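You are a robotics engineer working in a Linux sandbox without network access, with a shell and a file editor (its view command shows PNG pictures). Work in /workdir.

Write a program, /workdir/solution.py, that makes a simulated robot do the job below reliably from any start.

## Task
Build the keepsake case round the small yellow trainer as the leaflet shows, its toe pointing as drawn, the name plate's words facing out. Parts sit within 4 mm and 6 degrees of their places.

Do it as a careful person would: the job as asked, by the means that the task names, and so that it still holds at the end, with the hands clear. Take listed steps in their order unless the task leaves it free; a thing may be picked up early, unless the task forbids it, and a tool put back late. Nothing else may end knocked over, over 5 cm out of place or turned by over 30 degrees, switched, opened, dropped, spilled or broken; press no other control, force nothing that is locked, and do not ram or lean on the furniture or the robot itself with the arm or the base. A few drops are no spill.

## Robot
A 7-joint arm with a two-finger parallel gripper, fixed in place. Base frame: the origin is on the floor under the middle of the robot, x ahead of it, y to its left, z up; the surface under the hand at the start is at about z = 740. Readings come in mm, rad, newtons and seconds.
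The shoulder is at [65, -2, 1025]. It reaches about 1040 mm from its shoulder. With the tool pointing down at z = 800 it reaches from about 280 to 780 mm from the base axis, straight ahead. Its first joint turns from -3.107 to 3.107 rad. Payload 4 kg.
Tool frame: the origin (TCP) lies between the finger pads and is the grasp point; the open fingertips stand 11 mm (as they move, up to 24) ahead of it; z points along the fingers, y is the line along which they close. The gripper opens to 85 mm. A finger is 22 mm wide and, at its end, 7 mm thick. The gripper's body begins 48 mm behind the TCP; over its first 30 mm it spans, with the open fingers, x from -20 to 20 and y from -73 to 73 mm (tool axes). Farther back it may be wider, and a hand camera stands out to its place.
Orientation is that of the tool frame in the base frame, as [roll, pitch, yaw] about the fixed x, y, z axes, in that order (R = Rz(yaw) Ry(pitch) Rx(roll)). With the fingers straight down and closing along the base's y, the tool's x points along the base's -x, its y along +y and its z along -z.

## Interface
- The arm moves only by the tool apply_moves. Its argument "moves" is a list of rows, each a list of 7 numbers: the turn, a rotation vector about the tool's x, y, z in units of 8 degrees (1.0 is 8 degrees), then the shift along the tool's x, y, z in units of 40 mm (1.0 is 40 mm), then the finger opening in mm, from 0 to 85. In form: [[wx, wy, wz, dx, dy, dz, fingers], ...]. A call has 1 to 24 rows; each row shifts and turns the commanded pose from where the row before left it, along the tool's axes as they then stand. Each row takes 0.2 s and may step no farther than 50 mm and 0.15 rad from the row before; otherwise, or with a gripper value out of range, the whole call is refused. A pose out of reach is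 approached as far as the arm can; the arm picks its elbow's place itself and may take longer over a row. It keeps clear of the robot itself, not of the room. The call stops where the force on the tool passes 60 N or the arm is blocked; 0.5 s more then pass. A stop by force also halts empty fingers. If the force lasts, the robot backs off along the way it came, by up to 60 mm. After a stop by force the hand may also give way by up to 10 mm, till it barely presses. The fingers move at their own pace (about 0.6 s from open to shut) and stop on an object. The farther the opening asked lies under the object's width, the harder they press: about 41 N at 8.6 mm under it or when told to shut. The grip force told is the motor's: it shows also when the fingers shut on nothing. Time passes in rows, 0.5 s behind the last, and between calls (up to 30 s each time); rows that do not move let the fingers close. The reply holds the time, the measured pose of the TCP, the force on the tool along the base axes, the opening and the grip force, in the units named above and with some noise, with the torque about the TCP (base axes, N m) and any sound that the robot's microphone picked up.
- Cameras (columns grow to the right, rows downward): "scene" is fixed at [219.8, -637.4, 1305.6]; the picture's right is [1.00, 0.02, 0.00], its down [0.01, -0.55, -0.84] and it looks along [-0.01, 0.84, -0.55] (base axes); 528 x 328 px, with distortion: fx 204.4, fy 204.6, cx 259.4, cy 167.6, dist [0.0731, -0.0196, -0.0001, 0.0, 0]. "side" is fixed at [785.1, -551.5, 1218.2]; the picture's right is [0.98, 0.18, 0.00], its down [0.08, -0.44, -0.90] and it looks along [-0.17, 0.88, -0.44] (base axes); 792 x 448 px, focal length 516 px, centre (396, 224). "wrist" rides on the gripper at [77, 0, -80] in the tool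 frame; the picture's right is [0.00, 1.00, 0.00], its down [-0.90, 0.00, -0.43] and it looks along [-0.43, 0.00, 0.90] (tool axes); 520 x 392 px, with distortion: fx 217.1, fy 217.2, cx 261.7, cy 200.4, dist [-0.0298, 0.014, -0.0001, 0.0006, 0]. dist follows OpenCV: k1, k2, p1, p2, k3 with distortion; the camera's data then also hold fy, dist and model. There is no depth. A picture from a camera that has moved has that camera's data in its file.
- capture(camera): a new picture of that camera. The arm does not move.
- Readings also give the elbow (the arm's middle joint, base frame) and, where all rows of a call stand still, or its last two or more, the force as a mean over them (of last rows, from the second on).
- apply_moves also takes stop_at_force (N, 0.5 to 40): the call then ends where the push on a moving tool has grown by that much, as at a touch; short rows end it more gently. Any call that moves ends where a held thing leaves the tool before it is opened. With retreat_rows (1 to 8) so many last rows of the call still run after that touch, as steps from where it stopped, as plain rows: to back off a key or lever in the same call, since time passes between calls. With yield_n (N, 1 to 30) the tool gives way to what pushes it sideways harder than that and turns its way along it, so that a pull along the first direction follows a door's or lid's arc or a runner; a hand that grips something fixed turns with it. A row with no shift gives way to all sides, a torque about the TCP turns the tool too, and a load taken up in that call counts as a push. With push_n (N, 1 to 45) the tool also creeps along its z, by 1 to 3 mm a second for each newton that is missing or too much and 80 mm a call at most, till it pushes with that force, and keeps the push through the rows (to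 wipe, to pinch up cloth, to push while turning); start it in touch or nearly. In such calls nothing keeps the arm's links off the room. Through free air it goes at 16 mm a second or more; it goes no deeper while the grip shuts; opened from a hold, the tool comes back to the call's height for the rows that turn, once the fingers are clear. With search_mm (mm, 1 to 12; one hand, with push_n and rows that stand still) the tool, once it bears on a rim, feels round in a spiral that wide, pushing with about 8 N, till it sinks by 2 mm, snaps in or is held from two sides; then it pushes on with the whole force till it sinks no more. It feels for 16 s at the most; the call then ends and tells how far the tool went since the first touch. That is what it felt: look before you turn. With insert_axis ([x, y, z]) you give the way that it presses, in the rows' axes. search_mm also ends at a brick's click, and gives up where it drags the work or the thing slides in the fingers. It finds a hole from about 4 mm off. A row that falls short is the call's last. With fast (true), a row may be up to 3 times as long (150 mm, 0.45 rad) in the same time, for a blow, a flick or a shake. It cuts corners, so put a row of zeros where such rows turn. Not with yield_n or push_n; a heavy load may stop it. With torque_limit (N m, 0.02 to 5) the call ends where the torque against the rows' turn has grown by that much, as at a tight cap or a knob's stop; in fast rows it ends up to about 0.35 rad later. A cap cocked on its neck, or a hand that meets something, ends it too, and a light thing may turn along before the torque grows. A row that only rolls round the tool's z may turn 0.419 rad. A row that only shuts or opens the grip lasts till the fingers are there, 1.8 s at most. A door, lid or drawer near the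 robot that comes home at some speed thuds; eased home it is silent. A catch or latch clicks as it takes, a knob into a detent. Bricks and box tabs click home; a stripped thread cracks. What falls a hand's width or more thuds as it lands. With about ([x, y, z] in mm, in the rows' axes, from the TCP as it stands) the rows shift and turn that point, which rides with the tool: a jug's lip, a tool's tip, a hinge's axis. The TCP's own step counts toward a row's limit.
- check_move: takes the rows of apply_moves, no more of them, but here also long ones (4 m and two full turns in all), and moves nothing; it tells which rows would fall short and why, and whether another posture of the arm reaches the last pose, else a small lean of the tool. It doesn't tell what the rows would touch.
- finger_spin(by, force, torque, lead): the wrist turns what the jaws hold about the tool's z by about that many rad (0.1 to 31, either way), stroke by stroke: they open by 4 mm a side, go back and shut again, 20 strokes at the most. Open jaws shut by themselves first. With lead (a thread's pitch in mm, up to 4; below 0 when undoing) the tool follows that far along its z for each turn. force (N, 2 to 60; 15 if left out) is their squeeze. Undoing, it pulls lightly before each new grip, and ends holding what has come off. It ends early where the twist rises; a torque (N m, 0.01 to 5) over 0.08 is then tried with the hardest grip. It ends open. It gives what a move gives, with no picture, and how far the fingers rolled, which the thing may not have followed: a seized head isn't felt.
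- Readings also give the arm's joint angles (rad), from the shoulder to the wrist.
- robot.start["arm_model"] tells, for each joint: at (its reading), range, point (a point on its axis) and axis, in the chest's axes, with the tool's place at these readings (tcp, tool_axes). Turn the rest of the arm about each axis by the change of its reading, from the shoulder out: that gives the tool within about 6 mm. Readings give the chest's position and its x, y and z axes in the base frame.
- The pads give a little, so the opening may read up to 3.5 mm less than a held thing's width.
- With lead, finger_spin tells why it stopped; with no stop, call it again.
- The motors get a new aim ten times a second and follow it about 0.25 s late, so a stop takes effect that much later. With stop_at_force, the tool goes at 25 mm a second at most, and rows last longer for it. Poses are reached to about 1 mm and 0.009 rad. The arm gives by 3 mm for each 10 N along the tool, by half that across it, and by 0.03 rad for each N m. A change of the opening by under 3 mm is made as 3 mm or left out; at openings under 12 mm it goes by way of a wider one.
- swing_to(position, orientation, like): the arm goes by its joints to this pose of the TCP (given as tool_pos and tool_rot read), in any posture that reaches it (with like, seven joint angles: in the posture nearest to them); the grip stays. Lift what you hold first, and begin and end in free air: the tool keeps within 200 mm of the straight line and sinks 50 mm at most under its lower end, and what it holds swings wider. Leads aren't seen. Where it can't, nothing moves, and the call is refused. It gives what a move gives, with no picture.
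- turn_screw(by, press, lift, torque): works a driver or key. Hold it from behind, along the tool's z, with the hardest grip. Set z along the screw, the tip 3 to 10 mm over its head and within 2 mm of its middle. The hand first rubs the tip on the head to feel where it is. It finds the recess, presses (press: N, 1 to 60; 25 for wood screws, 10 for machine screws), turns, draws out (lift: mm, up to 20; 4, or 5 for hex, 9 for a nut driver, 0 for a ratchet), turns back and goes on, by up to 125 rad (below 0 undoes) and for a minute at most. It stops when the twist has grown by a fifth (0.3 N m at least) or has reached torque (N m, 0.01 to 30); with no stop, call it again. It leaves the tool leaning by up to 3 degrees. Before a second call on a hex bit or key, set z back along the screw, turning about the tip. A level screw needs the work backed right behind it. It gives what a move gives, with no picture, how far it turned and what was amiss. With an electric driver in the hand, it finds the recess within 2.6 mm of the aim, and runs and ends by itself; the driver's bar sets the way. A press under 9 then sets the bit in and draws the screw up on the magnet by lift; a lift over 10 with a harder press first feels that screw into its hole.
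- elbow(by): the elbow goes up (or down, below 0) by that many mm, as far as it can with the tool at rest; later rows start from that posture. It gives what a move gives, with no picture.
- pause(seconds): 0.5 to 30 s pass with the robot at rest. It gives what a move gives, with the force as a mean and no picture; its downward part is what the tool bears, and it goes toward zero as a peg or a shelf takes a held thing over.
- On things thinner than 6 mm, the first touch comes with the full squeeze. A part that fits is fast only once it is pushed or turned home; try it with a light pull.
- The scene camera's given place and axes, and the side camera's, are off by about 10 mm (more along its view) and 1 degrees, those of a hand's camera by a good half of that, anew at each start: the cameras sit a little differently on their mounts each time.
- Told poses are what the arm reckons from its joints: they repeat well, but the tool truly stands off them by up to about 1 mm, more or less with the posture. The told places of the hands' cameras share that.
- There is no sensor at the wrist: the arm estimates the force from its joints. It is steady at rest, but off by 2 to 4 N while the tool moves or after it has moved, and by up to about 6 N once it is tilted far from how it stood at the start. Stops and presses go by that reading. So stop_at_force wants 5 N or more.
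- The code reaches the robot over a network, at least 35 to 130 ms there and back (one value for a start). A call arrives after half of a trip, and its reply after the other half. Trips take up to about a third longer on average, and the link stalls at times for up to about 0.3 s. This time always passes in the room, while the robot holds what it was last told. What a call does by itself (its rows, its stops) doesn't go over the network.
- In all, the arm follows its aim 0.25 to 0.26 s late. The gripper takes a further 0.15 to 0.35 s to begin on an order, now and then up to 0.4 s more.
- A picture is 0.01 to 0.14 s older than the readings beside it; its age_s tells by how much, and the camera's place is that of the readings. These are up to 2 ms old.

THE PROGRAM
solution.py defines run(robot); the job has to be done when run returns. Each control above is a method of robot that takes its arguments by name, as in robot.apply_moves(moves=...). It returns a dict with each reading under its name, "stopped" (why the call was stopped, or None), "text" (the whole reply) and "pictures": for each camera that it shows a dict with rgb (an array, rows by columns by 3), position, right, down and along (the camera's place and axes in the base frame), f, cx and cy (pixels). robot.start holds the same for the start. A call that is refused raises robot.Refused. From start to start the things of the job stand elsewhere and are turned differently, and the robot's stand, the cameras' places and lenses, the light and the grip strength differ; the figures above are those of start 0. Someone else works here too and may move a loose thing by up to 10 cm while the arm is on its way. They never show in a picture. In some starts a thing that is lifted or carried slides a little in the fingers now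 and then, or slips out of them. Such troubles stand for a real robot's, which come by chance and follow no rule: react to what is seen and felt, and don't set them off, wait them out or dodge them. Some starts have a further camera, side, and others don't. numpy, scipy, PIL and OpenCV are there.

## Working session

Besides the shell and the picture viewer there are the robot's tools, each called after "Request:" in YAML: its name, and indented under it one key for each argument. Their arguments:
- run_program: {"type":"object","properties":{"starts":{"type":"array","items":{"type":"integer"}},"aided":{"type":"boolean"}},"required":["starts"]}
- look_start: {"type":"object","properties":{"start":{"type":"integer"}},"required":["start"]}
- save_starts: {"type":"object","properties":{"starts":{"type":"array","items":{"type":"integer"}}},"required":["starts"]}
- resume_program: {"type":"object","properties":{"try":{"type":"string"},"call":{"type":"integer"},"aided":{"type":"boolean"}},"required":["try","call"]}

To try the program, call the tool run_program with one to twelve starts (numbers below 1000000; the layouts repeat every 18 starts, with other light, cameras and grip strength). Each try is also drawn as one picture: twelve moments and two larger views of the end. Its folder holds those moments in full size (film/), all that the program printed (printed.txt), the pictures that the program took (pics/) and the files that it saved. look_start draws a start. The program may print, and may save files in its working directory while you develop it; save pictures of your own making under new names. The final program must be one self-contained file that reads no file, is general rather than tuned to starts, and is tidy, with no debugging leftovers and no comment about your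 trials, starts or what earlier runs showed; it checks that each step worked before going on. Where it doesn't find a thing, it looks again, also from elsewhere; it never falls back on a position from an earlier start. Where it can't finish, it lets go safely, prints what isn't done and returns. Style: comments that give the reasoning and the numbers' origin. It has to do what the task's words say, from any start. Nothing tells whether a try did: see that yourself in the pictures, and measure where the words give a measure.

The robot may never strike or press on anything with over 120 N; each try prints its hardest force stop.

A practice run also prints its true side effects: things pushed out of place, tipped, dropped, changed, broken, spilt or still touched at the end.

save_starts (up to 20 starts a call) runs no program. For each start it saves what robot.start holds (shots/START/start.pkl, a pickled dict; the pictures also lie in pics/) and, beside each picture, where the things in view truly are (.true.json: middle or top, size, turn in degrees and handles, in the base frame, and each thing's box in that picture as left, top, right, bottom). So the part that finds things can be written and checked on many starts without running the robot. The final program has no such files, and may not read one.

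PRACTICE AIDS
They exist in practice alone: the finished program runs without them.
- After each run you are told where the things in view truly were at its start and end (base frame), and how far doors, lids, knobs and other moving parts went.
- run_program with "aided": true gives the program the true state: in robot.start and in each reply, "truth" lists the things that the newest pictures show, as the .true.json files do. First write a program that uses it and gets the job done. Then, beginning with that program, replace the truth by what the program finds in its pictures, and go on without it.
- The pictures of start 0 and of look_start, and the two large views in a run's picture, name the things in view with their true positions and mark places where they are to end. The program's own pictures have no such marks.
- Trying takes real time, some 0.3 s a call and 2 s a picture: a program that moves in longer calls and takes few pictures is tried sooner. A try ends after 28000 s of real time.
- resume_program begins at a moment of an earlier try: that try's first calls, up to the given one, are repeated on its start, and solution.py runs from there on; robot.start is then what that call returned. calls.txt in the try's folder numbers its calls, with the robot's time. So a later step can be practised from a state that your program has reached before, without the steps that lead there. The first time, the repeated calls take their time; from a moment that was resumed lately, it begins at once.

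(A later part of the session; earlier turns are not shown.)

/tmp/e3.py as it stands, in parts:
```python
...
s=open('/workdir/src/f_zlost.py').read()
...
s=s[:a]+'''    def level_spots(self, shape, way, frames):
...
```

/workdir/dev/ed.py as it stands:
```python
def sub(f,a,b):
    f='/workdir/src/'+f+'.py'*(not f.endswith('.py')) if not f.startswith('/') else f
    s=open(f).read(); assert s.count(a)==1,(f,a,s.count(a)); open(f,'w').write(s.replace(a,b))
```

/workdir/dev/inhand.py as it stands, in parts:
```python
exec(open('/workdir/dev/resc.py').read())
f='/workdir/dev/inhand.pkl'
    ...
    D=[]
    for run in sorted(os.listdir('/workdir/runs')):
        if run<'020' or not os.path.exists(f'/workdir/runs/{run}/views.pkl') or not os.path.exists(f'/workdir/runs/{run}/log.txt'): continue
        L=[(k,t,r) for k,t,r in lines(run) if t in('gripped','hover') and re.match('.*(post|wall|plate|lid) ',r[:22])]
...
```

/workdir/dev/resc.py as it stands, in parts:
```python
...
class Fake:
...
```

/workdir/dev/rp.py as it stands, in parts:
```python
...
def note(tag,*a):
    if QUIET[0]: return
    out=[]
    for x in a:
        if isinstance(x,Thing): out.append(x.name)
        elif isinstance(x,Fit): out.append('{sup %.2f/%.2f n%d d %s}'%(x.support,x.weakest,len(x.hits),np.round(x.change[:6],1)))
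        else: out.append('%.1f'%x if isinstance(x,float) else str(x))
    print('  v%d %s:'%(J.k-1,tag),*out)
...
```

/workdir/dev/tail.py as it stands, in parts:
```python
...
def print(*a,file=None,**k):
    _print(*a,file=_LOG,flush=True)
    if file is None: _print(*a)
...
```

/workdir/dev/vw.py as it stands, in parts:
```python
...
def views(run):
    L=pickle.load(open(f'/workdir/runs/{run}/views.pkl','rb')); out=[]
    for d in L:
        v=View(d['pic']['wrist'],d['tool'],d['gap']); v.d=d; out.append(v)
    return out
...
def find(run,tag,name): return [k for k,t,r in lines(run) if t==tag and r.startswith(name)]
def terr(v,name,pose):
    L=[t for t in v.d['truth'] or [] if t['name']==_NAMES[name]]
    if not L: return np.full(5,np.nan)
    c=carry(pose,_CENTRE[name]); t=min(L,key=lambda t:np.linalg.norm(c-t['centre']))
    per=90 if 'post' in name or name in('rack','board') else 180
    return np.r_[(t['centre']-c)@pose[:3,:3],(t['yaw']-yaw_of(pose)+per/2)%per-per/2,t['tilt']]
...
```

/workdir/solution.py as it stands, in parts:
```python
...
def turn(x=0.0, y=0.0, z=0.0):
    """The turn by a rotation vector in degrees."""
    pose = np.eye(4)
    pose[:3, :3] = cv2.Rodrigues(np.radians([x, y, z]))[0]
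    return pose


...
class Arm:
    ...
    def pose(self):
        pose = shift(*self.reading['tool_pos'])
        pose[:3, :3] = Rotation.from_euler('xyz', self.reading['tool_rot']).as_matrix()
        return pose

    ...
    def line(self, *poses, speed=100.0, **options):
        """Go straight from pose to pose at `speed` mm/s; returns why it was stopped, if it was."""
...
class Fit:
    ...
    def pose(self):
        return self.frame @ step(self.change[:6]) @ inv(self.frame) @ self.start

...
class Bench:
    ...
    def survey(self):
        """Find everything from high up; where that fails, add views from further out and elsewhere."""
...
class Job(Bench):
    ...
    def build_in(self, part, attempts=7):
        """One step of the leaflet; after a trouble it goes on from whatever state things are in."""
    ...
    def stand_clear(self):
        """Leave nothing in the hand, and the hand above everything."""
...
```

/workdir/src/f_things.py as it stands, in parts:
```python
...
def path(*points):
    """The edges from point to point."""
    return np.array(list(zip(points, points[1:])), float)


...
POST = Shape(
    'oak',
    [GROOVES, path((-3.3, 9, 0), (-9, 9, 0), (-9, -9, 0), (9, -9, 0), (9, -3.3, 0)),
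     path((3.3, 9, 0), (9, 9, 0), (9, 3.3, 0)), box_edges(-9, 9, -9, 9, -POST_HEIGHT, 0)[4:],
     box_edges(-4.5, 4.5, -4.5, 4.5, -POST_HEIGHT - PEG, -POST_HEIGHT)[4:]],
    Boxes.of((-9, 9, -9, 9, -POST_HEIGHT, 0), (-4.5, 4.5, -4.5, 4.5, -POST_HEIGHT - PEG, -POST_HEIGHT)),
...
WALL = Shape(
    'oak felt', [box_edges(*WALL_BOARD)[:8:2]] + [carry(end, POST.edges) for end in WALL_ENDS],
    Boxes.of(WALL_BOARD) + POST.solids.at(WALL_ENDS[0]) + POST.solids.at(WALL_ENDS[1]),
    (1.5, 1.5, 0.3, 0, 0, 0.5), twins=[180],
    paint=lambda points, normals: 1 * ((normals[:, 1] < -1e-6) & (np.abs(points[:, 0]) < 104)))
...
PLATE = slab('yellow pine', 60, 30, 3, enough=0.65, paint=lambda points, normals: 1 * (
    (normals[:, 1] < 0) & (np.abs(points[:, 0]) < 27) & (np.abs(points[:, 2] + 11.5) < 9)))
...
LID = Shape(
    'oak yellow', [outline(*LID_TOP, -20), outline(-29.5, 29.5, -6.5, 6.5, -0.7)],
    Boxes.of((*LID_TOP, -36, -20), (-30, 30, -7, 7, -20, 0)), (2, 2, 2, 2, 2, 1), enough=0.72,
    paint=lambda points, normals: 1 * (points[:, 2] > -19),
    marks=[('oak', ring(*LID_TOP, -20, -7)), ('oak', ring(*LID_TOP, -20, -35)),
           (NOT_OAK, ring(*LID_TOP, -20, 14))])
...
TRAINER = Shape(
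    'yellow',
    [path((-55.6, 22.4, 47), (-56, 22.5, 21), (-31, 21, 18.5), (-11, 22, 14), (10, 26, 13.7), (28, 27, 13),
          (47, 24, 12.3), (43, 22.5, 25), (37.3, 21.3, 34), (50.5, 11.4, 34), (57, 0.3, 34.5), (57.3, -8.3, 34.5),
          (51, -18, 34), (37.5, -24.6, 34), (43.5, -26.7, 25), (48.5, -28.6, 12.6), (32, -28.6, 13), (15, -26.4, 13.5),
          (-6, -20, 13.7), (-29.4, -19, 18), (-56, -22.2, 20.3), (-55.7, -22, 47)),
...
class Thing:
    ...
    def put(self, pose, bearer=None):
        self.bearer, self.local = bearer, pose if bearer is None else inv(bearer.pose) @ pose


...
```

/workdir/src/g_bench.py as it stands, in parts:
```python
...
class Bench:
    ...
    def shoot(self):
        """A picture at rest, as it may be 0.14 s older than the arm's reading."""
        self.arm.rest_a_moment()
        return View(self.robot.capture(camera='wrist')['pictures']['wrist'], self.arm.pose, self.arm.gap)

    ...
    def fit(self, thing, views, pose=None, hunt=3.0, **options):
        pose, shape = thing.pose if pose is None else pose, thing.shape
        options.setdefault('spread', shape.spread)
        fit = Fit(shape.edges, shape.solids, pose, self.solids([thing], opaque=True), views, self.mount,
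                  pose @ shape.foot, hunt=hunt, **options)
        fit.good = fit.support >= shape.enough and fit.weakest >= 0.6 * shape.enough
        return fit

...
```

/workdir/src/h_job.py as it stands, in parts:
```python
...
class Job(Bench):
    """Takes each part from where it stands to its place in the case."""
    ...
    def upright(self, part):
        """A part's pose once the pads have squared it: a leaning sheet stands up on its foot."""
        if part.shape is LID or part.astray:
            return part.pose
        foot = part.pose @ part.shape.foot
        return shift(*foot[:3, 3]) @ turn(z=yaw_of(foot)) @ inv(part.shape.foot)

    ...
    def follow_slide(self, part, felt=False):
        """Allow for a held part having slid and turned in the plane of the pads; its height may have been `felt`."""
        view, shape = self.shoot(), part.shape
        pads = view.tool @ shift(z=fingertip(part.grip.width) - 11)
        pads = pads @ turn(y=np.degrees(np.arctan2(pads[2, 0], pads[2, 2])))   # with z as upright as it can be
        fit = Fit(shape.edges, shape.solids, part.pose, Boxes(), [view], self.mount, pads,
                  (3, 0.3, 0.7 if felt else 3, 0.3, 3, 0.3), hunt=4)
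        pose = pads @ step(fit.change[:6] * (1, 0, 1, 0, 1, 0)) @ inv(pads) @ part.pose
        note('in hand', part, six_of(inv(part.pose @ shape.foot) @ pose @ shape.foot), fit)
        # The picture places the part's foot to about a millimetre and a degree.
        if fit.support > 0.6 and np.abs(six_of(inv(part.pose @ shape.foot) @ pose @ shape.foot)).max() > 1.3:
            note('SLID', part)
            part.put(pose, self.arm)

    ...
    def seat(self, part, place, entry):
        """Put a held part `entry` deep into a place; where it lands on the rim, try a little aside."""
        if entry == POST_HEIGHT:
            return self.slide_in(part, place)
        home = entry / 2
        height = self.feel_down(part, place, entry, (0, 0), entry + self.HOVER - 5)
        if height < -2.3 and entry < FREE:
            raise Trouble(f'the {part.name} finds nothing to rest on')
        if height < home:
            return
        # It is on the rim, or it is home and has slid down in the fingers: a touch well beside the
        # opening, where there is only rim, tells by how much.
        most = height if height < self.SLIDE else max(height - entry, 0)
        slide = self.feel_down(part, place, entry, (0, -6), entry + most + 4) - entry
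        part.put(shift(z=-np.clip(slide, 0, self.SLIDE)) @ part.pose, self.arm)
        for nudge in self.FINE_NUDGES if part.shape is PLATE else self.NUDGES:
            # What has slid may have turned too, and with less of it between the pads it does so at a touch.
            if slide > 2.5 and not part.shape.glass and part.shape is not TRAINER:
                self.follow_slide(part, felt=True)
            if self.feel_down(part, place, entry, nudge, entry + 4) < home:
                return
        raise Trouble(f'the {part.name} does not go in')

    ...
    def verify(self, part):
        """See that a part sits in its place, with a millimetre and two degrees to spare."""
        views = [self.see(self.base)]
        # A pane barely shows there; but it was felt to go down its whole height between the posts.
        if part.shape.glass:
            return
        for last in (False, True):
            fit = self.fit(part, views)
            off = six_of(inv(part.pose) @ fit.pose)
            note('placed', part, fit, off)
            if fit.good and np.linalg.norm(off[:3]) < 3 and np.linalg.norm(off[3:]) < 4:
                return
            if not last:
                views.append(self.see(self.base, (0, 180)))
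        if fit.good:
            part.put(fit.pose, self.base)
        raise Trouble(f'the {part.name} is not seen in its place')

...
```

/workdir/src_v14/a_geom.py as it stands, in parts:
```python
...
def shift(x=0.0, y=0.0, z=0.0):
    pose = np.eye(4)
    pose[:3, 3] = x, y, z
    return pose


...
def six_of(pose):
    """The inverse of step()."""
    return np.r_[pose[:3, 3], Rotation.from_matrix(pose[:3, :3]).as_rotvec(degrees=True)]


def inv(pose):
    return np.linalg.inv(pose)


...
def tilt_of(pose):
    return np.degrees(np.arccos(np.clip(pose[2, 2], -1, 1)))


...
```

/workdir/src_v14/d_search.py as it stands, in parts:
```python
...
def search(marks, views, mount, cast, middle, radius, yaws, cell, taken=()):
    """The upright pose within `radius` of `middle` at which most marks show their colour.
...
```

```bash
cd /workdir; sed -n '/PERTURB name plate/,$p' runs/044_start2/log.txt | cut -c1-260 | head -50; grep -n -A22 'PERTURB back wall' runs/044_start4/log.txt | cut -c1-230 | grep -v apply_moves
```

```text
PERTURB name plate -1.2 4.3 1.5
 357.2 v28 before the grip: name plate {sup 0.88/0.88 n164 d [ 0.2 -0.2 -0.3 -1.6  0.  -0. ] ±[0.1 0.2 0.1 0.4 0.  0.2] TRUE-EST[-0.9 0.7 0.2 yaw 0.5 tilt 0]} {sup 0.82/0.82 n73 d [ 0.1 -0.1  0.3 -0.8  0.  -0. ] ±[0.1 0.2 0.2 0.4 0.  0.2] TRUE-EST[-1.0 0.6 -0.
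 361.3 v28 gripped: name plate 59.8 believed TRUE-EST[-1.1 1.6 -4.1 yaw 0.4 tilt 0]
 363.3 v28 plan: name plate 2.6 1 1 [ -0.     0.     1.52 127.28 127.28   0.  ]
 377.8 v29 hover: name plate believed TRUE-EST[0.2 1.7 -4.0 yaw 0.2 tilt 1]
 377.8 v29 confirm: base {sup 0.97/0.92 n185 d [0.3 0.1 0.2 0.  0.  0.1] ±[0.  0.  0.1 0.  0.  0. ] TRUE-EST[-0.7 0.4 -0.7 yaw 0.1 tilt 0]}
   [apply_moves] 385.0 stopped=stopped in row 3: the force on the tool changed by as much as was asked; the commanded pose now lies on the row's line, as far along as the tool got sound=None F=[0.8, -0.2, 4.1] gap=59.8
 385.0 v29 felt: name plate [0 0] 4.4 [ 0.8 -0.2  4.1]
   [apply_moves] 391.1 stopped=stopped in row 9: the force on the tool changed by as much as was asked; the commanded pose now lies on the row's line, as far along as the tool got sound=None F=[0.4, -1.7, 1.8] gap=59.8
 391.1 v29 felt: name plate [ 0 -6] 12.2 [ 0.4 -1.7  1.8]
 392.2 v30 in hand: name plate [-0.    3.28  0.19  3.36  0.   -0.  ] {sup 0.91/0.91 n69 d [-1.6  0.1  0.2  0.1  3.4 -0.1] ±[0.5 0.2 0.5 0.2 0.4 0.2] TRUE-EST[0.0 0.2 -0.2 yaw 0.2 tilt 1]} believed TRUE-EST[0.1 2.6 -0.0 yaw 0.1 tilt 1]
 392.2 v30 SLID: name plate
   [apply_moves] 397.7 stopped=stopped in row 7: the force on the tool changed by as much as was asked; the commanded pose now lies on the row's line, as far along as the tool got sound=None F=[-0.3, 0.5, 1.4] gap=59.8
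 397.7 v30 felt: name plate [0. 0.] 8.6 [-0.3  0.5  1.4]
 398.9 v31 in hand: name plate [0.   0.8  0.4  0.89 0.   0.  ] {sup 0.94/0.94 n70 d [-0.4 -0.2  0.4 -0.1  0.9 -0. ] ±[0.5 0.2 0.5 0.2 0.4 0.2] TRUE-EST[-0.2 -1.1 -1.0 yaw 0.1 tilt 5]} believed TRUE-EST[-0.4 -0.5 -0.6 yaw 0.1 tilt 5]
   [apply_moves] 403.5 stopped=stopped in row 6: the force on the tool changed by as much as was asked; the commanded pose now lies on the row's line, as far along as the tool got sound=None F=[-0.4, -0.3, 1.2] gap=59.8
 403.5 v31 felt: name plate [0.  0.7] 8.3 [-0.4 -0.3  1.2]
 404.6 v32 in hand: name plate [-0.   -0.51  0.15 -1.23 -0.    0.  ] {sup 0.94/0.94 n68 d [-0.1 -0.   0.2  0.  -1.2 -0. ] ±[0.4 0.2 0.5 0.2 0.4 0.2] TRUE-EST[0.3 -0.2 -0.4 yaw 0.1 tilt 5]} believed TRUE-EST[0.2 -0.4 -0.3 yaw 0.1 tilt 5]
   [apply_moves] 409.4 stopped=stopped in row 6: the force on the tool changed by as much as was asked; the commanded pose now lies on the row's line, as far along as the tool got sound=None F=[-0.2, 0.1, 0.7] gap=59.8
 409.4 v32 felt: name plate [ 0.  -0.7] 8.2 [-0.2  0.1  0.7]
 410.5 v33 in hand: name plate [0.   0.84 0.25 0.98 0.   0.  ] {sup 0.90/0.90 n67 d [-0.3 -0.2  0.2  0.   1.  -0.1] ±[0.5 0.2 0.6 0.2 0.4 0.2] TRUE-EST[-0.3 -0.9 -0.4 yaw 0.2 tilt 5]} believed TRUE-EST[-0.5 -0.3 -0.2 yaw 0.1 tilt 5]
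 416.5 v33 felt: name plate [0.  1.4] 0.4 [-4.2  1.4  8.1]
   TRUTH NEW name plate [612.0, 285.0, 767.0] 64.0 8 was [615.0, 284.0, 775.0] 64.0
 433.1 v34 confirm: base {sup 0.96/0.95 n179 d [-0.2  0.3 -0.1  0.   0.  -0.1] ±[0.1 0.1 0.1 0.  0.  0.1] TRUE-EST[0.4 0.5 -0.4 yaw 0.2 tilt 0]}
 433.1 v34 placed: name plate {sup 0.96/0.96 n46 d [ 0.6  0.2 -0.  -6.2  0.  -0. ] ±[0.3 0.4 0.3 0.8 0.  0.2] TRUE-EST[-1.1 0.3 0.2 yaw 0.2 tilt 8]} [ 0.65  3.47 -0.21 -6.23  0.   -0.02]
 439.9 v35 confirm: base {sup 0.98/0.98 n156 d [ 0.2 -0.5 -0.1  0.   0.   0.1] ±[0.1 0.1 0.2 0.  0.  0.1] TRUE-EST[0.2 1.0 -0.4 yaw 0.1 tilt 0]}
 439.9 v35 placed: name plate {sup 0.93/0.93 n108 d [ 0.7  0.2  0.3 -7.1  0.  -0.1] ±[0.2 0.3 0.3 0.7 0.  0.2] TRUE-EST[-1.5 0.7 -0.1 yaw 0.2 tilt 8]} [ 0.67  3.86  0.07 -7.11  0.   -0.11]
Trouble with the name plate: the name plate is not seen in its place.
 452.0 v36 confirm: base {sup 0.93/0.88 n136 d [-0.2  1.2 -0.2  0.   0.  -0. ] ±[0.1 0.2 0.2 0.  0.  0.1] TRUE-EST[0.3 -0.2 -0.3 yaw 0.1 tilt 0]}
 452.0 v36 twins: name plate [1.0]
 452.0 v36 located: name plate {sup 1.00/1.00 n72 d [ 0. -0. -0. -0.  0.  0.] ±[0.2 0.4 0.3 0.8 0.  0.3] TRUE-EST[-0.5 -0.2 -0.2 yaw 0.2 tilt 8]}
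 452.0 v36 brass: 1.0 1.4 [  0.97 158.09 275.79]
 452.0 v36 plan: name plate 2.4 39 1 [   0.     -0.      1.52  127.28 -127.28   -0.  ]
 466.0 v37 before the grip: name plate {sup 0.93/0.93 n132 d [-0.  -0.2 -0.  -0.2  0.   0.1] ±[0.1 0.4 0.1 0.7 0.  0.2] TRUE-EST[-0.5 -0.1 -0.2 yaw 0.1 tilt 8]} {sup 0.88/0.88 n60 d [-0.  -0.1  0.3  0.3  0.   0.1] ±[0.1 0.4 0.3 0.8 0.  0.2] TRUE-EST[-0.5 0.1 -
 470.2 v37 gripped: name plate 59.8 believed TRUE-EST[-0.5 1.6 -0.3 yaw 0.0 tilt 8]
 472.2 v37 plan: name plate 2.2 1 1 [   0.     -0.      1.52  127.28 -127.28   -0.  ]
 482.4 v38 hover: name plate believed TRUE-EST[-0.4 1.7 -0.1 yaw 0.0 tilt 8]
 482.4 v38 confirm: base {sup 0.86/0.83 n78 d [-0.2 -0.5  0.4  0.   0.  -0.1] ±[0.2 0.1 0.2 0.  0.  0.1] TRUE-EST[0.5 0.3 -0.9 yaw 0.2 tilt 0]}
   [apply_moves] 488.0 stopped=stopped in row 13: the force on the tool changed by as much as was asked; the commanded pose now lies on the row's line, as far along as the tool got sound=None F=[0.3, 1.0, 3.2] gap=59.8
 488.0 v38 felt: name plate [0 0] 8.1 [0.3 1.  3.2]
   [apply_moves] 494.2 stopped=stopped in row 11: the force on the tool changed by as much as was asked; the commanded pose now lies on the row's line, as far along as the tool got sound=None F=[0.9, -2.7, 2.3] gap=59.8
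 494.2 v38 felt: name plate [ 0 -6] 8.3 [ 0.9 -2.7  2.3]
   [apply_moves] 499.1 stopped=stopped in row 7: the force on the tool changed by as much as was asked; the commanded pose now lies on the row's line, as far along as the tool got sound=None F=[0.1, -0.9, 2.1] gap=59.8
 499.1 v38 felt: name plate [0. 0.] 7.5 [ 0.1 -0.9  2.1]
 505.2 v38 felt: name plate [0.  0.7] 0.2 [ 0.  -0.2  7.4]
 513.3 v39 confirm: base {sup 0.96/0.95 n180 d [-0.1 -0.5 -0.1  0.   0.  -0. ] ±[0.1 0.1 0.1 0.  0.  0.1] TRUE-EST[0.6 0.8 -0.4 yaw 0.2 tilt 0]}
 513.3 v39 placed: name plate {sup 0.98/0.98 n46 d [ 0.4  0.2  0.  -6.2  0.   0.1] ±[0.3 0.4 0.3 0.8 0.  0.2] TRUE-EST[0.3 1.1 0.2 yaw 0.2 tilt 8]} [ 0.42  3.42 -0.16 -6.17  0.    0.08]
 520.2 v40 confirm: base {sup 0.99/0.99 n156 d [ 0.2 -0.1  0.2  0.   0.   0.2] ±[0.1 0.1 0.2 0.  0.  0.1] TRUE-EST[0.4 0.8 -0.7 yaw 0.0 tilt 0]}
 520.2 v40 placed: name plate {sup 0.96/0.96 n107 d [ 0.6  0.   0.1 -6.6  0.  -0.1] ±[0.2 0.3 0.3 0.7 0.  0.2] TRUE-EST[-0.4 1.2 0.2 yaw 0.1 tilt 8]} [ 0.6   3.5  -0.14 -6.62 -0.   -0.07]
Trouble with the name plate: the name plate is not seen in its place.
22:PERTURB back wall 0.9 13.3 -2.2
23-  94.6 v9 before the grip: back wall {sup 0.92/0.86 n626 d [ 0.  -0.1  0.   0.   0.  -0. ] ±[0.1 0.  0.1 0.  0.  0. ] TRUE-EST[-0.6 0.4 -1.2 yaw -0.1 tilt 0]} {sup 0.90/0.84 n321 d [-0.1 -0.  -0.   0.   0.  -0. ] ±[0.1 0.  0.3 
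24-  99.6 v9 gripped: back wall 4.0 believed TRUE-EST[0.3 0.1 -14.5 yaw 0.0 tilt 0]
25- 101.6 v9 plan: back wall 0.8 1 1 [  0.     0.   -12.03 180.     0.     0.  ]
26- 113.1 v10 hover: back wall believed TRUE-EST[0.3 0.4 -13.8 yaw 0.2 tilt 2]
27- 113.1 v10 confirm: base {sup 0.99/0.98 n159 d [-0.5 -0.1 -0.2  0.   0.  -0. ] ±[0.1 0.1 0.2 0.  0.  0.1] TRUE-EST[0.9 0.5 -0.3 yaw 0.1 tilt 0]}
29- 118.9 v10 felt: back wall [0 0] 14.2 [ 0.7 -0.2 -1.2]
31- 125.1 v10 felt: back wall [ 0 -6] 26.9 [-1.6 -0.6 -1.2]
32- 126.3 v11 in hand: back wall [-1.29  0.    0.03 -0.   -0.07 -0.  ] {sup 0.84/0.68 n127 d [ 1.4  0.4  0.  -0.2  0.1 -0.1] ±[0.2 0.1 0.6 0.1 0.2 0. ] TRUE-EST[0.1 0.5 0.5 yaw 0.3 tilt 0]} believed TRUE-EST[-1.2 0.3 0.5 yaw 0.2 t
34- 132.2 v11 felt: back wall [0 0] 11.8 [-0.6 -0.3 -1.7]
35- 133.4 v12 in hand: back wall [-0.79  0.   -0.04 -0.   -0.34 -0.  ] {sup 0.80/0.68 n126 d [ 1.4  0.3 -0.1 -0.2  0.3 -0.1] ±[0.2 0.1 0.6 0.1 0.4 0. ] TRUE-EST[-0.3 0.5 -0.3 yaw 0.2 tilt 0]} believed TRUE-EST[-1.4 0.4 -0.3 yaw 0.
37- 138.7 v12 felt: back wall [0.  1.5] 12.4 [-0.5 -0.9 -1.3]
38- 139.8 v13 in hand: back wall [-1.42  0.    0.06  0.    0.05 -0.  ] {sup 0.87/0.79 n124 d [ 1.3  0.3  0.1 -0.2 -0.  -0.1] ±[0.2 0.1 0.6 0.1 0.2 0. ] TRUE-EST[0.2 0.2 -0.3 yaw 0.3 tilt 0]} believed TRUE-EST[-1.2 0.1 -0.2 yaw 0.2
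39- 139.8 v13 SLID: back wall
41- 145.4 v13 felt: back wall [-0.  -1.5] 12.8 [-1.5 -1.7  0. ]
42- 146.6 v14 in hand: back wall [-0.75 -0.    0.03 -0.    0.44 -0.  ] {sup 0.77/0.66 n124 d [-0.   0.4  0.  -0.3 -0.4 -0.1] ±[0.2 0.1 0.6 0.1 0.2 0. ] TRUE-EST[0.9 0.3 0.7 yaw 0.3 tilt 0]} believed TRUE-EST[0.6 0.1 0.7 yaw 0.2 ti
44- 152.1 v14 felt: back wall [1.3  0.75] 12.9 [-0.6 -1.1 -0.4]
```

```bash
cd /workdir; python3 - <<'EOF'
exec(open('dev/ed.py').read())
sub('h_job','''        view, shape = self.shoot(), part.shape
        pads =''','''        # A pane shows only its edge, and the plate is too small to tell a turn from a shift.
        if part.shape not in (WALL, POST, LID):
            return
        view, shape = self.shoot(), part.shape
        pads =''')
sub('h_job','''        note('in hand', part, six_of(inv(part.pose @ shape.foot) @ pose @ shape.foot), fit)
        # The picture places the part's foot to about a millimetre and a degree.
        if fit.support > 0.6 and np.abs(six_of(inv(part.pose @ shape.foot) @ pose @ shape.foot)).max() > 1.3:
            note('SLID', part)
''','''        moved = six_of(inv(part.pose @ shape.foot) @ pose @ shape.foot)
        note('in hand', part, moved, fit)
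        # The picture is good to about a millimetre and a degree; what hasn't slid is known better.
        if fit.support > 0.6 and (felt or np.abs(moved).max() > 1.3):
''')
sub('h_job','''            if slide > 2.5 and not part.shape.glass and part.shape is not TRAINER:''','''            if slide > 2.5:''')
sub('h_job','''        """A part's pose once the pads have squared it: a leaning sheet stands up on its foot."""
        if part.shape is LID or part.astray:''','''        """A part's pose once the pads have squared it: a sheet that is taken by its faces stands up on its foot."""
        if part.shape in (LID, PLATE) or part.astray:''')
sub('h_job','''        """See that a part sits in its place, with a millimetre and two degrees to spare."""''','''        """See that a part sits in its place, with a millimetre and two degrees to spare.

        The plate may fail in this though it is home: let go at a slant, it stays leaning by 8 degrees.
        """''')
EOF
grep -n "taken_from" src/*.py; grep -h 'before the grip: name plate' runs/0[2-4]*/log.txt | sed 's/.*name plate {sup \([0-9.]*\)[^d]*d \[\([^]]*\)\].*/\2/' | awk '{print $4}' | sort -n | tr '\n' ' '; grep -h 'located: name plate' runs/0[2-4]*/log.txt | grep -o 'tilt [0-9]*' | sort | uniq -c
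```

```text
src/f_things.py:199:        self.taken_from = None          # the pose and the bearer before it was last picked up
src/f_things.py:209:        slack = 45 * (self.shape in (SHORT_PANE, LONG_PANE, PLATE) and self.taken_from is not None)
src/g_bench.py:95:            note('slipped', held, six_of(held.pose), six_of(held.taken_from[0]))
src/g_bench.py:99:            held.put(*held.taken_from)
src/h_job.py:139:        groups = self.rests(part) if fallen else [(part.taken_from[0][None], part.sunk, part.holder)]
src/h_job.py:259:            part.taken_from = self.upright(part), part.bearer
src/h_job.py:487:        if part is self.parts[1] and not part.taken_from and self.draw_case_near():
src/h_job.py:490:            if part.shape is LID and part.taken_from:   # in the hand, it will hide the case
-6.1 -2.6 -2.1 -1.6 -1.5 -1.4 -1. -1. -0.9 -0.9 -0.9 -0.8 -0.8 -0.6 -0.6 -0.6 -0.5 -0.4 -0.4 -0.3 -0.3 -0.3 -0.3 -0.3 -0.3 -0.3 -0.2 -0.2 -0.2 -0.2 -0.2 -0.2 -0.1 -0.1 -0.1 -0. 0. 0.1 0.1 0.1 0.3 0.4 0.4 0.4 0.4 0.5 0.5 0.5 0.6 0.6 0.7 0.9 1. 1.1 1.1 1.6 1.8 3.5 4.4 5.9 6.4      44 tilt 0
      6 tilt 8
```

```bash
cd /workdir; grep -E '(located|before the grip|placed): name plate' runs/0[2-4]*/log.txt | python3 -c "
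import sys,re
for l in sys.stdin:
    m=re.search(r'd \[([^\]]*)\].*?tilt (\d+)',l)
    if not m: continue
    d=list(map(float,m[1].split()))
    if abs(d[3])>2: print(l[5:150].split('{')[0],d,m[2])
"; cat > /tmp/p1.py <<'EOF'
exec(open('/workdir/dev/resc.py').read())
out=[]
for run in sorted(os.listdir('/workdir/runs')):
    if run<'022' or not os.path.exists(f'/workdir/runs/{run}/views.pkl') or not os.path.exists(f'/workdir/runs/{run}/log.txt'): continue
    K=find(run,'before the grip','name plate')
    if not K: continue
    V=views(run)
    for k in K:
        v=V[k]; j=Job(Fake(0)); j.mount=v.d['mount']
        for t in j.things: t.put(v.d['things'][t.name])
        p=j.parts[7]; f=j.fit(p,[V[k-1],v],hunt=2)
        out.append((round(tilt_of(f.pose),1),terr(v,p.name,f.pose)[4]))
print(sorted(out))
EOF
python3 /tmp/p1.py | sed 's/np.float64//g'
```

```text
022_start51/log.txt: 560.4 v48 placed: name plate  [-0.1, 0.6, -0.0, -3.9, 0.0, -0.0] 8
031_start91/log.txt: 516.3 v46 before the grip: name plate  [-0.0, 0.4, 0.1, -2.6, 0.0, 0.0] 0
034_start101/log.txt: 522.8 v46 before the grip: name plate  [0.0, -0.4, 0.4, 6.4, 0.0, 0.1] 0
034_start102/log.txt: 667.5 v59 before the grip: name plate  [-0.1, 0.2, 0.1, -6.1, 0.0, 0.0] 0
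034_start109/log.txt: 578.0 v54 before the grip: name plate  [-0.0, 0.4, 0.3, 4.4, 0.0, -0.1] 0
044_start1/log.txt: 290.6 v24 before the grip: name plate  [0.3, -0.0, -0.1, 5.9, 0.0, 0.1] 0
044_start2/log.txt: 433.1 v34 placed: name plate  [0.6, 0.2, -0.0, -6.2, 0.0, -0.0] 8
044_start2/log.txt: 439.9 v35 placed: name plate  [0.7, 0.2, 0.3, -7.1, 0.0, -0.1] 8
044_start2/log.txt: 513.3 v39 placed: name plate  [0.4, 0.2, 0.0, -6.2, 0.0, 0.1] 8
044_start2/log.txt: 520.2 v40 placed: name plate  [0.6, 0.0, 0.1, -6.6, 0.0, -0.1] 8
044_start2/log.txt: 590.0 v44 placed: name plate  [-0.3, 0.2, -0.0, -6.2, 0.0, 0.2] 8
044_start2/log.txt: 596.9 v45 placed: name plate  [0.4, 0.1, 0.3, -7.5, 0.0, 0.1] 8
044_start2/log.txt: 653.7 v49 placed: name plate  [0.4, 0.2, -0.0, -6.1, 0.0, -0.1] 8
044_start2/log.txt: 660.5 v50 placed: name plate  [0.9, 0.1, 0.3, -7.4, 0.0, -0.1] 8
044_start2/log.txt: 743.4 v54 placed: name plate  [3.6, 0.2, 0.0, -6.2, 0.0, 0.0] 8
044_start2/log.txt: 750.2 v55 placed: name plate  [0.7, 0.1, 0.2, -7.1, 0.0, -0.1] 8
044_start2/log.txt: 807.2 v59 placed: name plate  [-0.1, 0.2, 0.0, -6.3, 0.0, -0.0] 8
044_start2/log.txt: 814.0 v60 placed: name plate  [0.7, 0.2, 0.3, -6.8, 0.0, -0.2] 8
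044_start2/log.txt: 887.6 v64 placed: name plate  [-0.2, 0.2, 0.0, -6.1, 0.0, -0.0] 8
044_start2/log.txt: 894.5 v65 placed: name plate  [0.8, 0.2, 0.2, -6.8, 0.0, -0.1] 8
[((0.1), (0.0)), ((0.1), (nan)), ((0.2), (0.0)), ((0.3), (0.0)), ((0.3), (0.0)), ((0.3), (0.0)), ((0.3), (0.0)), ((0.4), (0.0)), ((0.4), (nan)), ((0.4), (0.0)), ((0.6), (0.0)), ((0.7), (0.0)), ((0.8), (0.0)), ((0.8), (0.0)), ((0.8), (0.0)), ((0.8), (0.0)), ((0.9), (0.0)), ((1.0), (0.0)), ((1.0), (0.0)), ((1.0), (nan)), ((1.2), (nan)), ((1.2), (nan)), ((1.3), (nan)), ((1.3), (0.0)), ((1.3), (0.0)), ((1.4), (0.0)), ((1.4), (0.0)), ((1.5), (0.0)), ((1.8), (nan)), ((1.8), (0.0)), ((1.9), (0.0)), ((2.0), (nan)), ((2.1), (0.0)), ((2.2), (0.0)), ((2.2), (nan)), ((2.3), (0.0)), ((2.5), (nan)), ((2.7), (0.0)), ((2.8), (nan)), ((2.8), (0.0)), ((2.9), (0.0)), ((3.1), (0.0)), ((3.3), (0.0)), ((3.3), (0.0)), ((4.0), (0.0)), ((4.1), (0.0)), ((5.2), (8.0)), ((5.3), (8.0)), ((5.7), (8.0)), ((6.1), (8.0)), ((6.5), (8.0)), ((6.5), (8.0))]
```

```bash
cd /workdir; grep -E 'placed: name plate' runs/0[1-4]*/log.txt | python3 -c "
import sys,re
L=[]
for l in sys.stdin:
    m=re.search(r'tilt (\d+)\]\} \[([^\]]*)\]',l); s=re.search(r'sup ([\d.]+)',l)
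    if not m: continue
    d=list(map(float,m[2].split())); L.append((abs(d[1]),d[3],int(m[1]),s[1],l[5:18]))
for x in sorted(L): print(x)
" | awk 'NR>20'
```

```text
(0.2, 0.51, 0, '0.81', '034_start107/')
(0.22, 0.64, 0, '0.97', '044_start1/lo')
(0.22, 0.68, 0, '0.88', '035_start105/')
(0.24, 0.73, 0, '0.93', '015_start32/l')
(0.26, 0.6, 0, '0.87', '023_start54/l')
(0.29, -0.11, 0, '0.97', '015_start20/l')
(0.29, 0.82, 0, '0.93', '034_start102/')
(0.3, 0.69, 0, '0.89', '023_start67/l')
(0.35, -0.06, 0, '0.84', '015_start28/l')
(0.36, 0.67, 0, '0.86', '023_start61/l')
(0.36, 0.88, 0, '0.87', '034_start105/')
(0.37, -0.39, 0, '0.94', '044_start4/lo')
(0.38, 0.83, 0, '0.99', '031_start91/l')
(0.39, 1.0, 0, '0.95', '034_start110/')
(0.43, 1.27, 0, '0.92', '022_start59/l')
(0.45, 0.89, 0, '1.00', '034_start103/')
(0.45, 0.96, 0, '0.93', '014_start18/l')
(0.48, 0.95, 0, '0.93', '014_start33/l')
(0.5, 0.91, 0, '0.93', '034_start106/')
(0.51, -0.24, 0, '0.94', '044_start10/l')
(0.52, 0.96, 0, '0.81', '015_start34/l')
(0.54, 0.91, 0, '0.97', '023_start55/l')
(0.56, -0.35, 0, '0.94', '023_start64/l')
(0.56, 1.09, 0, '0.89', '015_start25/l')
(0.61, 1.07, 0, '0.79', '015_start21/l')
(0.65, 1.16, 0, '0.81', '022_start57/l')
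(0.73, 1.17, 0, '0.87', '023_start63/l')
(0.77, 1.16, 0, '0.76', '015_start35/l')
(1.72, 2.68, 29, '0.59', '014_start25/l')
(2.31, 3.61, 5, '0.36', '014_start21/l')
(2.41, 3.66, 5, '0.38', '014_start21/l')
(2.63, -3.89, 8, '0.70', '022_start51/l')
(3.36, -6.07, 8, '0.96', '044_start2/lo')
(3.39, -6.06, 8, '0.98', '044_start2/lo')
(3.42, -6.21, 8, '0.95', '044_start2/lo')
(3.42, -6.17, 8, '0.98', '044_start2/lo')
(3.44, -6.18, 8, '0.77', '044_start2/lo')
(3.47, -6.25, 8, '0.98', '044_start2/lo')
(3.47, -6.23, 8, '0.96', '044_start2/lo')
(3.5, -6.62, 8, '0.96', '044_start2/lo')
(3.79, -6.83, 8, '0.92', '044_start2/lo')
(3.81, -6.83, 8, '0.90', '044_start2/lo')
(3.82, -7.13, 8, '0.97', '044_start2/lo')
(3.86, -7.11, 8, '0.93', '044_start2/lo')
(3.96, -7.44, 8, '0.94', '044_start2/lo')
(4.01, -7.46, 8, '0.94', '044_start2/lo')
```

```bash
cd /workdir; python3 - <<'EOF'
exec(open('dev/ed.py').read())
sub('h_job','''        """A part's pose once the pads have squared it: a sheet that is taken by its faces stands up on its foot."""
        if part.shape in (LID, PLATE) or part.astray:''','''        """A part's pose once the pads have squared it: a leaning sheet stands up on its foot.

        The plate, taken by its ends, doesn't; but in the kit it is more upright than a picture can tell.
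        """
        if part.shape is LID or part.astray or part.shape is PLATE and part.taken_from:''')
sub('h_job','''        """See that a part sits in its place, with a millimetre and two degrees to spare.

        The plate may fail in this though it is home: let go at a slant, it stays leaning by 8 degrees.
        """''','''        """See that a part sits in its place, with a millimetre and two degrees to spare."""''')
sub('h_job','''            if fit.good and np.linalg.norm(off[:3]) < 3 and np.linalg.norm(off[3:]) < 4:''','''            # Let go at a slant, the plate stays leaning by 8 degrees, which shows best at its top.
            leans = part.shape is PLATE and abs(off[1]) > 1.5
            if fit.good and np.linalg.norm(off[:3]) < 3 and np.linalg.norm(off[3:]) < 4 and not leans:''')
EOF
grep -A40 'located: name plate' runs/022_start51/log.txt | grep -v apply_moves | cut -c1-220 | head -22; grep -c 'felt: name plate' runs/0[2-4]*/log.txt | grep -v ':0' | cut -d: -f2 | sort -n | uniq -c
```

```text
 509.1 v44 located: name plate {sup 0.96/0.96 n80 d [ 0.   0.2  0.   0.6  0.  -0.1] ±[0.2 0.3 0.3 0.6 0.  0.3] TRUE-EST[-0.4 -0.2 -0.1 yaw 0.2 tilt 0]}
 509.1 v44 brass: -1.0 0.2 [  81.29 -161.84  258.71]
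 509.1 v44 plan: name plate 2.9 44 1 [ -0.     0.     1.52 127.28 127.28   0.  ]
 523.0 v45 before the grip: name plate {sup 0.91/0.91 n163 d [-0.   0.1  0.1  0.5  0.  -0. ] ±[0.1 0.2 0.1 0.4 0.  0.2] TRUE-EST[-0.4 -0.1 -0.2 yaw 0.2 tilt 0]} {sup 0.86/0.86 n83 d [-0.  -0.   0.1 -0.2  0.   0.1] ±[0.1 
 528.5 v46 gripped: name plate 60.1 [-0.24  0.   -0.32 -0.   -0.   -0.  ] {sup 0.91/0.91 n64 d [ 1.4  0.  -2.2  0.1  1.3 -0.1] ±[0.5 0.2 0.5 0.2 0.4 0.2] TRUE-EST[-0.2 -2.4 -2.3 yaw 0.2 tilt 0]} believed TRUE-EST[-0.2 -0
 530.7 v46 plan: name plate 2.8 1 1 [ -0.     0.     1.52 127.28 127.28   0.  ]
 546.1 v47 hover: name plate believed TRUE-EST[-0.2 0.1 0.2 yaw 0.8 tilt 0]
 546.1 v47 confirm: base {sup 0.92/0.88 n122 d [-0.  -0.8 -0.   0.   0.   0. ] ±[0.1 0.1 0.1 0.  0.  0.1] TRUE-EST[-0.4 0.8 -0.5 yaw -0.1 tilt 0]}
 552.8 v47 felt: name plate [0 0] 0.2 [ 0.6 -5.4  6.4]
   TRUTH NEW name plate [355.0, 353.0, 767.0] -114.0 8 was [354.0, 353.0, 793.0] -113.0
 560.4 v48 confirm: base {sup 0.78/0.75 n174 d [-0.3  0.4  0.1  0.   0.   0.1] ±[0.1 0.1 0.2 0.  0.  0.1] TRUE-EST[-0.1 0.4 -0.6 yaw -0.2 tilt 0]}
 560.4 v48 placed: name plate {sup 0.70/0.70 n71 d [-0.1  0.6 -0.  -3.9  0.  -0. ] ±[0.2 0.3 0.3 0.7 0.  0.3] TRUE-EST[0.0 -0.1 0.1 yaw -0.2 tilt 8]} [-0.12  2.63 -0.12 -3.89 -0.   -0.01]
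 571.0 v50 twins: lid [0.9]
 571.0 v50 located: lid {sup 0.90/0.85 n257 d [ 0. -0. -0. -0. -0. -0.] ±[0.1 0.1 0.1 0.1 0.1 0.1] TRUE-EST[-0.9 -0.4 0.1 yaw 0.5 tilt 0]}
 571.0 v50 plan: lid 1.3 24 2 [  0.     0.     6.65 180.     0.     0.  ]
 580.3 v51 before the grip: lid {sup 0.88/0.83 n348 d [-0.  -0.   0.3 -0.1 -0.   0.1] ±[0.1 0.  0.1 0.1 0.1 0. ] TRUE-EST[-0.9 -0.4 -0.2 yaw 0.4 tilt 0]} {sup 0.86/0.82 n93 d [ 0.2 -0.1  0.2 -0.1 -0.   0.2] ±[0.2 0.1 0.1
 585.9 v52 gripped: lid 14.0 [ 0.51  0.   -0.12 -0.   -0.03 -0.  ] {sup 0.95/0.94 n43 d [ 0.1 -0.2 -0.  -0.2  0.  -0.1] ±[0.2 0.1 0.1 0.1 0.1 0.1] TRUE-EST[-0.6 -0.1 -0.2 yaw -0.5 tilt 0]} believed TRUE-EST[-0.5 0.1 -0.2
 588.1 v52 plan: lid 1.1 1 2 [  0.     0.     6.65 180.     0.     0.  ]
 596.4 v53 hover: lid believed TRUE-EST[-1.1 0.2 0.0 yaw -0.0 tilt 0]
 601.9 v53 felt: lid [0 0] 0.1 [ 0.5 -2.2  5.4]
   TRUTH NEW oak case lid [424.0, 322.0, 870.0] -114.0 0 was [423.0, 322.0, 893.0] -114.0
 613.0 v54 placed: lid {sup 0.99/0.96 n138 d [-0.  -0.5  0.   0.1  0.1 -0.1] ±[0.1 0.1 0.1 0.1 0.1 0. ] TRUE-EST[-0.4 -0.4 -0.0 yaw -0.1 tilt 0]} [ 0.05 -0.58  0.    0.09  0.13 -0.1 ]
     27 1
     10 3
      7 4
      3 5
      1 25
```

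```bash
cd /workdir; cat > dev/exp_lean.py <<'EOF'

_rel=Job.release; _n=[0]
def _rel2(self,part,pose,bearer):
    if part.shape is PLATE and _n[0]%2==0:
        a=_r.choice([-1,1])*7.5; foot=pose@part.shape.foot; print('PERTURB',a)
        self.arm.line(shift(z=2.5)@foot@turn(x=a)@inv(foot)@self.arm.aim,speed=10)
    _n[0]+=1
    _rel(self,part,pose,bearer)
Job.release=_rel2
def _run(robot):
    global _r
    job=Job(robot); job.survey(); _r=np.random.default_rng(int(abs(robot.start['tool_pos'][0]*1000)))
    for k in range(2):
        _n[0]=0; part=job.parts[7]
        try: job.build_in(part); print('IN',part.name)
        except Stuck as t: print('STUCK',part.name,t); break
    job.stand_clear()
EOF
sed -i 's/_n\[0\]%2==0/_n[0]==0/' dev/exp_lean.py; cat src/[a-z]_*.py dev/tail.py dev/exp_lean.py > solution.py; python3 -m py_compile solution.py
```

```text
(no output)
```

Request:
run_program:
  starts: [51,2,5]
  aided: true

```text
start 51: the program ran to its end; ended at 454 s after 216 calls; force stops 0; side effects: none; picture: runs/045_start51/film.png
truly, at the start (base frame, mm): oak case base middle [413.0, 326.0, 750.0], turned -114.0 degrees; case back wall middle [165.0, 571.0, 809.0], turned 51.0 degrees; grooved post middle [481.0, 155.0, 809.0], turned -45.0 degrees; grooved post middle [524.0, 113.0, 809.0], turned -45.0 degrees; small yellow trainer middle [595.0, 225.0, 785.0], turned 45.0 degrees; short pane middle [229.0, 430.0, 799.0], turned 51.0 degrees; short pane middle [317.0, 539.0, 799.0], turned 51.0 degrees; long pane middle [218.0, 528.0, 799.0], turned 51.0 degrees; name plate middle [465.0, 97.0, 764.0], turned -45.0 degrees; oak case lid middle [690.0, 57.0, 767.0], turned -120.0 degrees; case lid board middle [609.0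, 134.0, 752.0], turned -45.0 degrees
truly, at the end (base frame, mm): oak case base middle [413.0, 326.0, 750.0], turned -114.0 degrees; case back wall middle [165.0, 571.0, 809.0], turned 51.0 degrees; grooved post middle [481.0, 155.0, 809.0], turned -45.0 degrees; grooved post middle [524.0, 113.0, 809.0], turned -45.0 degrees; small yellow trainer middle [595.0, 225.0, 785.0], turned 45.0 degrees; short pane middle [229.0, 430.0, 799.0], turned 51.0 degrees; short pane middle [317.0, 539.0, 799.0], turned 51.0 degrees; long pane middle [218.0, 528.0, 799.0], turned 51.0 degrees; name plate middle [353.0, 353.0, 767.0], turned -114.0 degrees; oak case lid middle [690.0, 57.0, 767.0], turned -120.0 degrees; pane rack middle [220.0, 527.0, 753.0], turned -39.0 degrees; leaflet middle [639.0, 537.0, 873.0], turned -37.0 degrees; case lid board middle [609.0, 134.0, 752.0], turned -45.0 degrees
PERTURB -7.5
Trouble with the name plate: the name plate is not seen in its place.
IN name plate
PERTURB 7.5
Trouble with the name plate: the name plate is not seen in its place.
Trouble with the name plate: the name plate is not seen in its place.
IN name plate
cpu 35

start 2: the program ran to its end; ended at 335 s after 164 calls; force stops 0; side effects: none; picture: runs/045_start2/film.png
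truly, at the start (base frame, mm): oak case base middle [589.0, 336.0, 750.0], turned 56.0 degrees; case back wall middle [369.0, 552.0, 809.0], turned 41.0 degrees; grooved post middle [669.0, 122.0, 809.0], turned -46.0 degrees; grooved post middle [710.0, 78.0, 809.0], turned -46.0 degrees; small yellow trainer middle [784.0, 189.0, 785.0], turned 44.0 degrees; short pane middle [405.0, 402.0, 799.0], turned 41.0 degrees; short pane middle [512.0, 493.0, 799.0], turned 41.0 degrees; long pane middle [413.0, 501.0, 799.0], turned 41.0 degrees; name plate middle [651.0, 64.0, 764.0], turned -46.0 degrees; oak case lid middle [915.0, 26.0, 767.0], turned 82.0 degrees; pane rack middle [414.0, 499.0, 753.0], turned -49.0 degrees
truly, at the end (base frame, mm): oak case base middle [589.0, 336.0, 750.0], turned 56.0 degrees; case back wall middle [369.0, 552.0, 809.0], turned 41.0 degrees; grooved post middle [669.0, 122.0, 809.0], turned -46.0 degrees; grooved post middle [710.0, 78.0, 809.0], turned -46.0 degrees; small yellow trainer middle [784.0, 189.0, 785.0], turned 44.0 degrees; short pane middle [405.0, 402.0, 799.0], turned 41.0 degrees; short pane middle [512.0, 493.0, 799.0], turned 41.0 degrees; long pane middle [413.0, 501.0, 799.0], turned 41.0 degrees; name plate middle [643.0, 299.0, 767.0], turned 56.0 degrees; oak case lid middle [915.0, 26.0, 767.0], turned 82.0 degrees; pane rack middle [414.0, 499.0, 753.0], turned -49.0 degrees; leaflet middle [766.0, 529.0, 873.0], turned -45.0 degrees; case lid board middle [795.0, 97.0, 752.0], turned -46.0 degrees
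PERTURB -7.5
Trouble with the name plate: the name plate is not seen in its place.
IN name plate
PERTURB -7.5
Trouble with the name plate: the name plate is not seen in its place.
IN name plate
cpu 32

start 5: the program ran to its end; ended at 365 s after 166 calls; force stops 0; side effects: none; picture: runs/045_start5/film.png
truly, at the start (base frame, mm): oak case base middle [474.0, 343.0, 750.0], turned 147.0 degrees; case back wall middle [258.0, 625.0, 809.0], turned 50.0 degrees; grooved post middle [608.0, 188.0, 809.0], turned -42.0 degrees; grooved post middle [652.0, 148.0, 809.0], turned -42.0 degrees; small yellow trainer middle [718.0, 263.0, 785.0], turned 48.0 degrees; short pane middle [318.0, 482.0, 799.0], turned 50.0 degrees; short pane middle [408.0, 589.0, 799.0], turned 50.0 degrees; long pane middle [310.0, 581.0, 799.0], turned 50.0 degrees; name plate middle [594.0, 129.0, 764.0], turned -42.0 degrees; oak case lid middle [806.0, 49.0, 767.0], turned -100.0 degrees; case lid board middle [736.0, 173.0, 752.0], turned -42.0 degrees
truly, at the end (base frame, mm): oak case base middle [474.0, 343.0, 750.0], turned 147.0 degrees; case back wall middle [258.0, 625.0, 809.0], turned 50.0 degrees; grooved post middle [608.0, 188.0, 809.0], turned -42.0 degrees; grooved post middle [652.0, 148.0, 809.0], turned -42.0 degrees; small yellow trainer middle [718.0, 263.0, 785.0], turned 48.0 degrees; short pane middle [318.0, 482.0, 799.0], turned 50.0 degrees; short pane middle [408.0, 589.0, 799.0], turned 50.0 degrees; long pane middle [310.0, 581.0, 799.0], turned 50.0 degrees; name plate middle [510.0, 397.0, 767.0], turned 147.0 degrees; oak case lid middle [806.0, 49.0, 767.0], turned -100.0 degrees; pane rack middle [311.0, 580.0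, 753.0], turned -40.0 degrees; case lid board middle [736.0, 173.0, 752.0], turned -42.0 degrees; leaflet middle [707.0, 617.0, 873.0], turned -41.0 degrees
PERTURB -7.5
Trouble with the name plate: the name plate is not seen in its place.
IN name plate
PERTURB -7.5
Trouble with the name plate: the name plate is not seen in its place.
IN name plate
cpu 32
```

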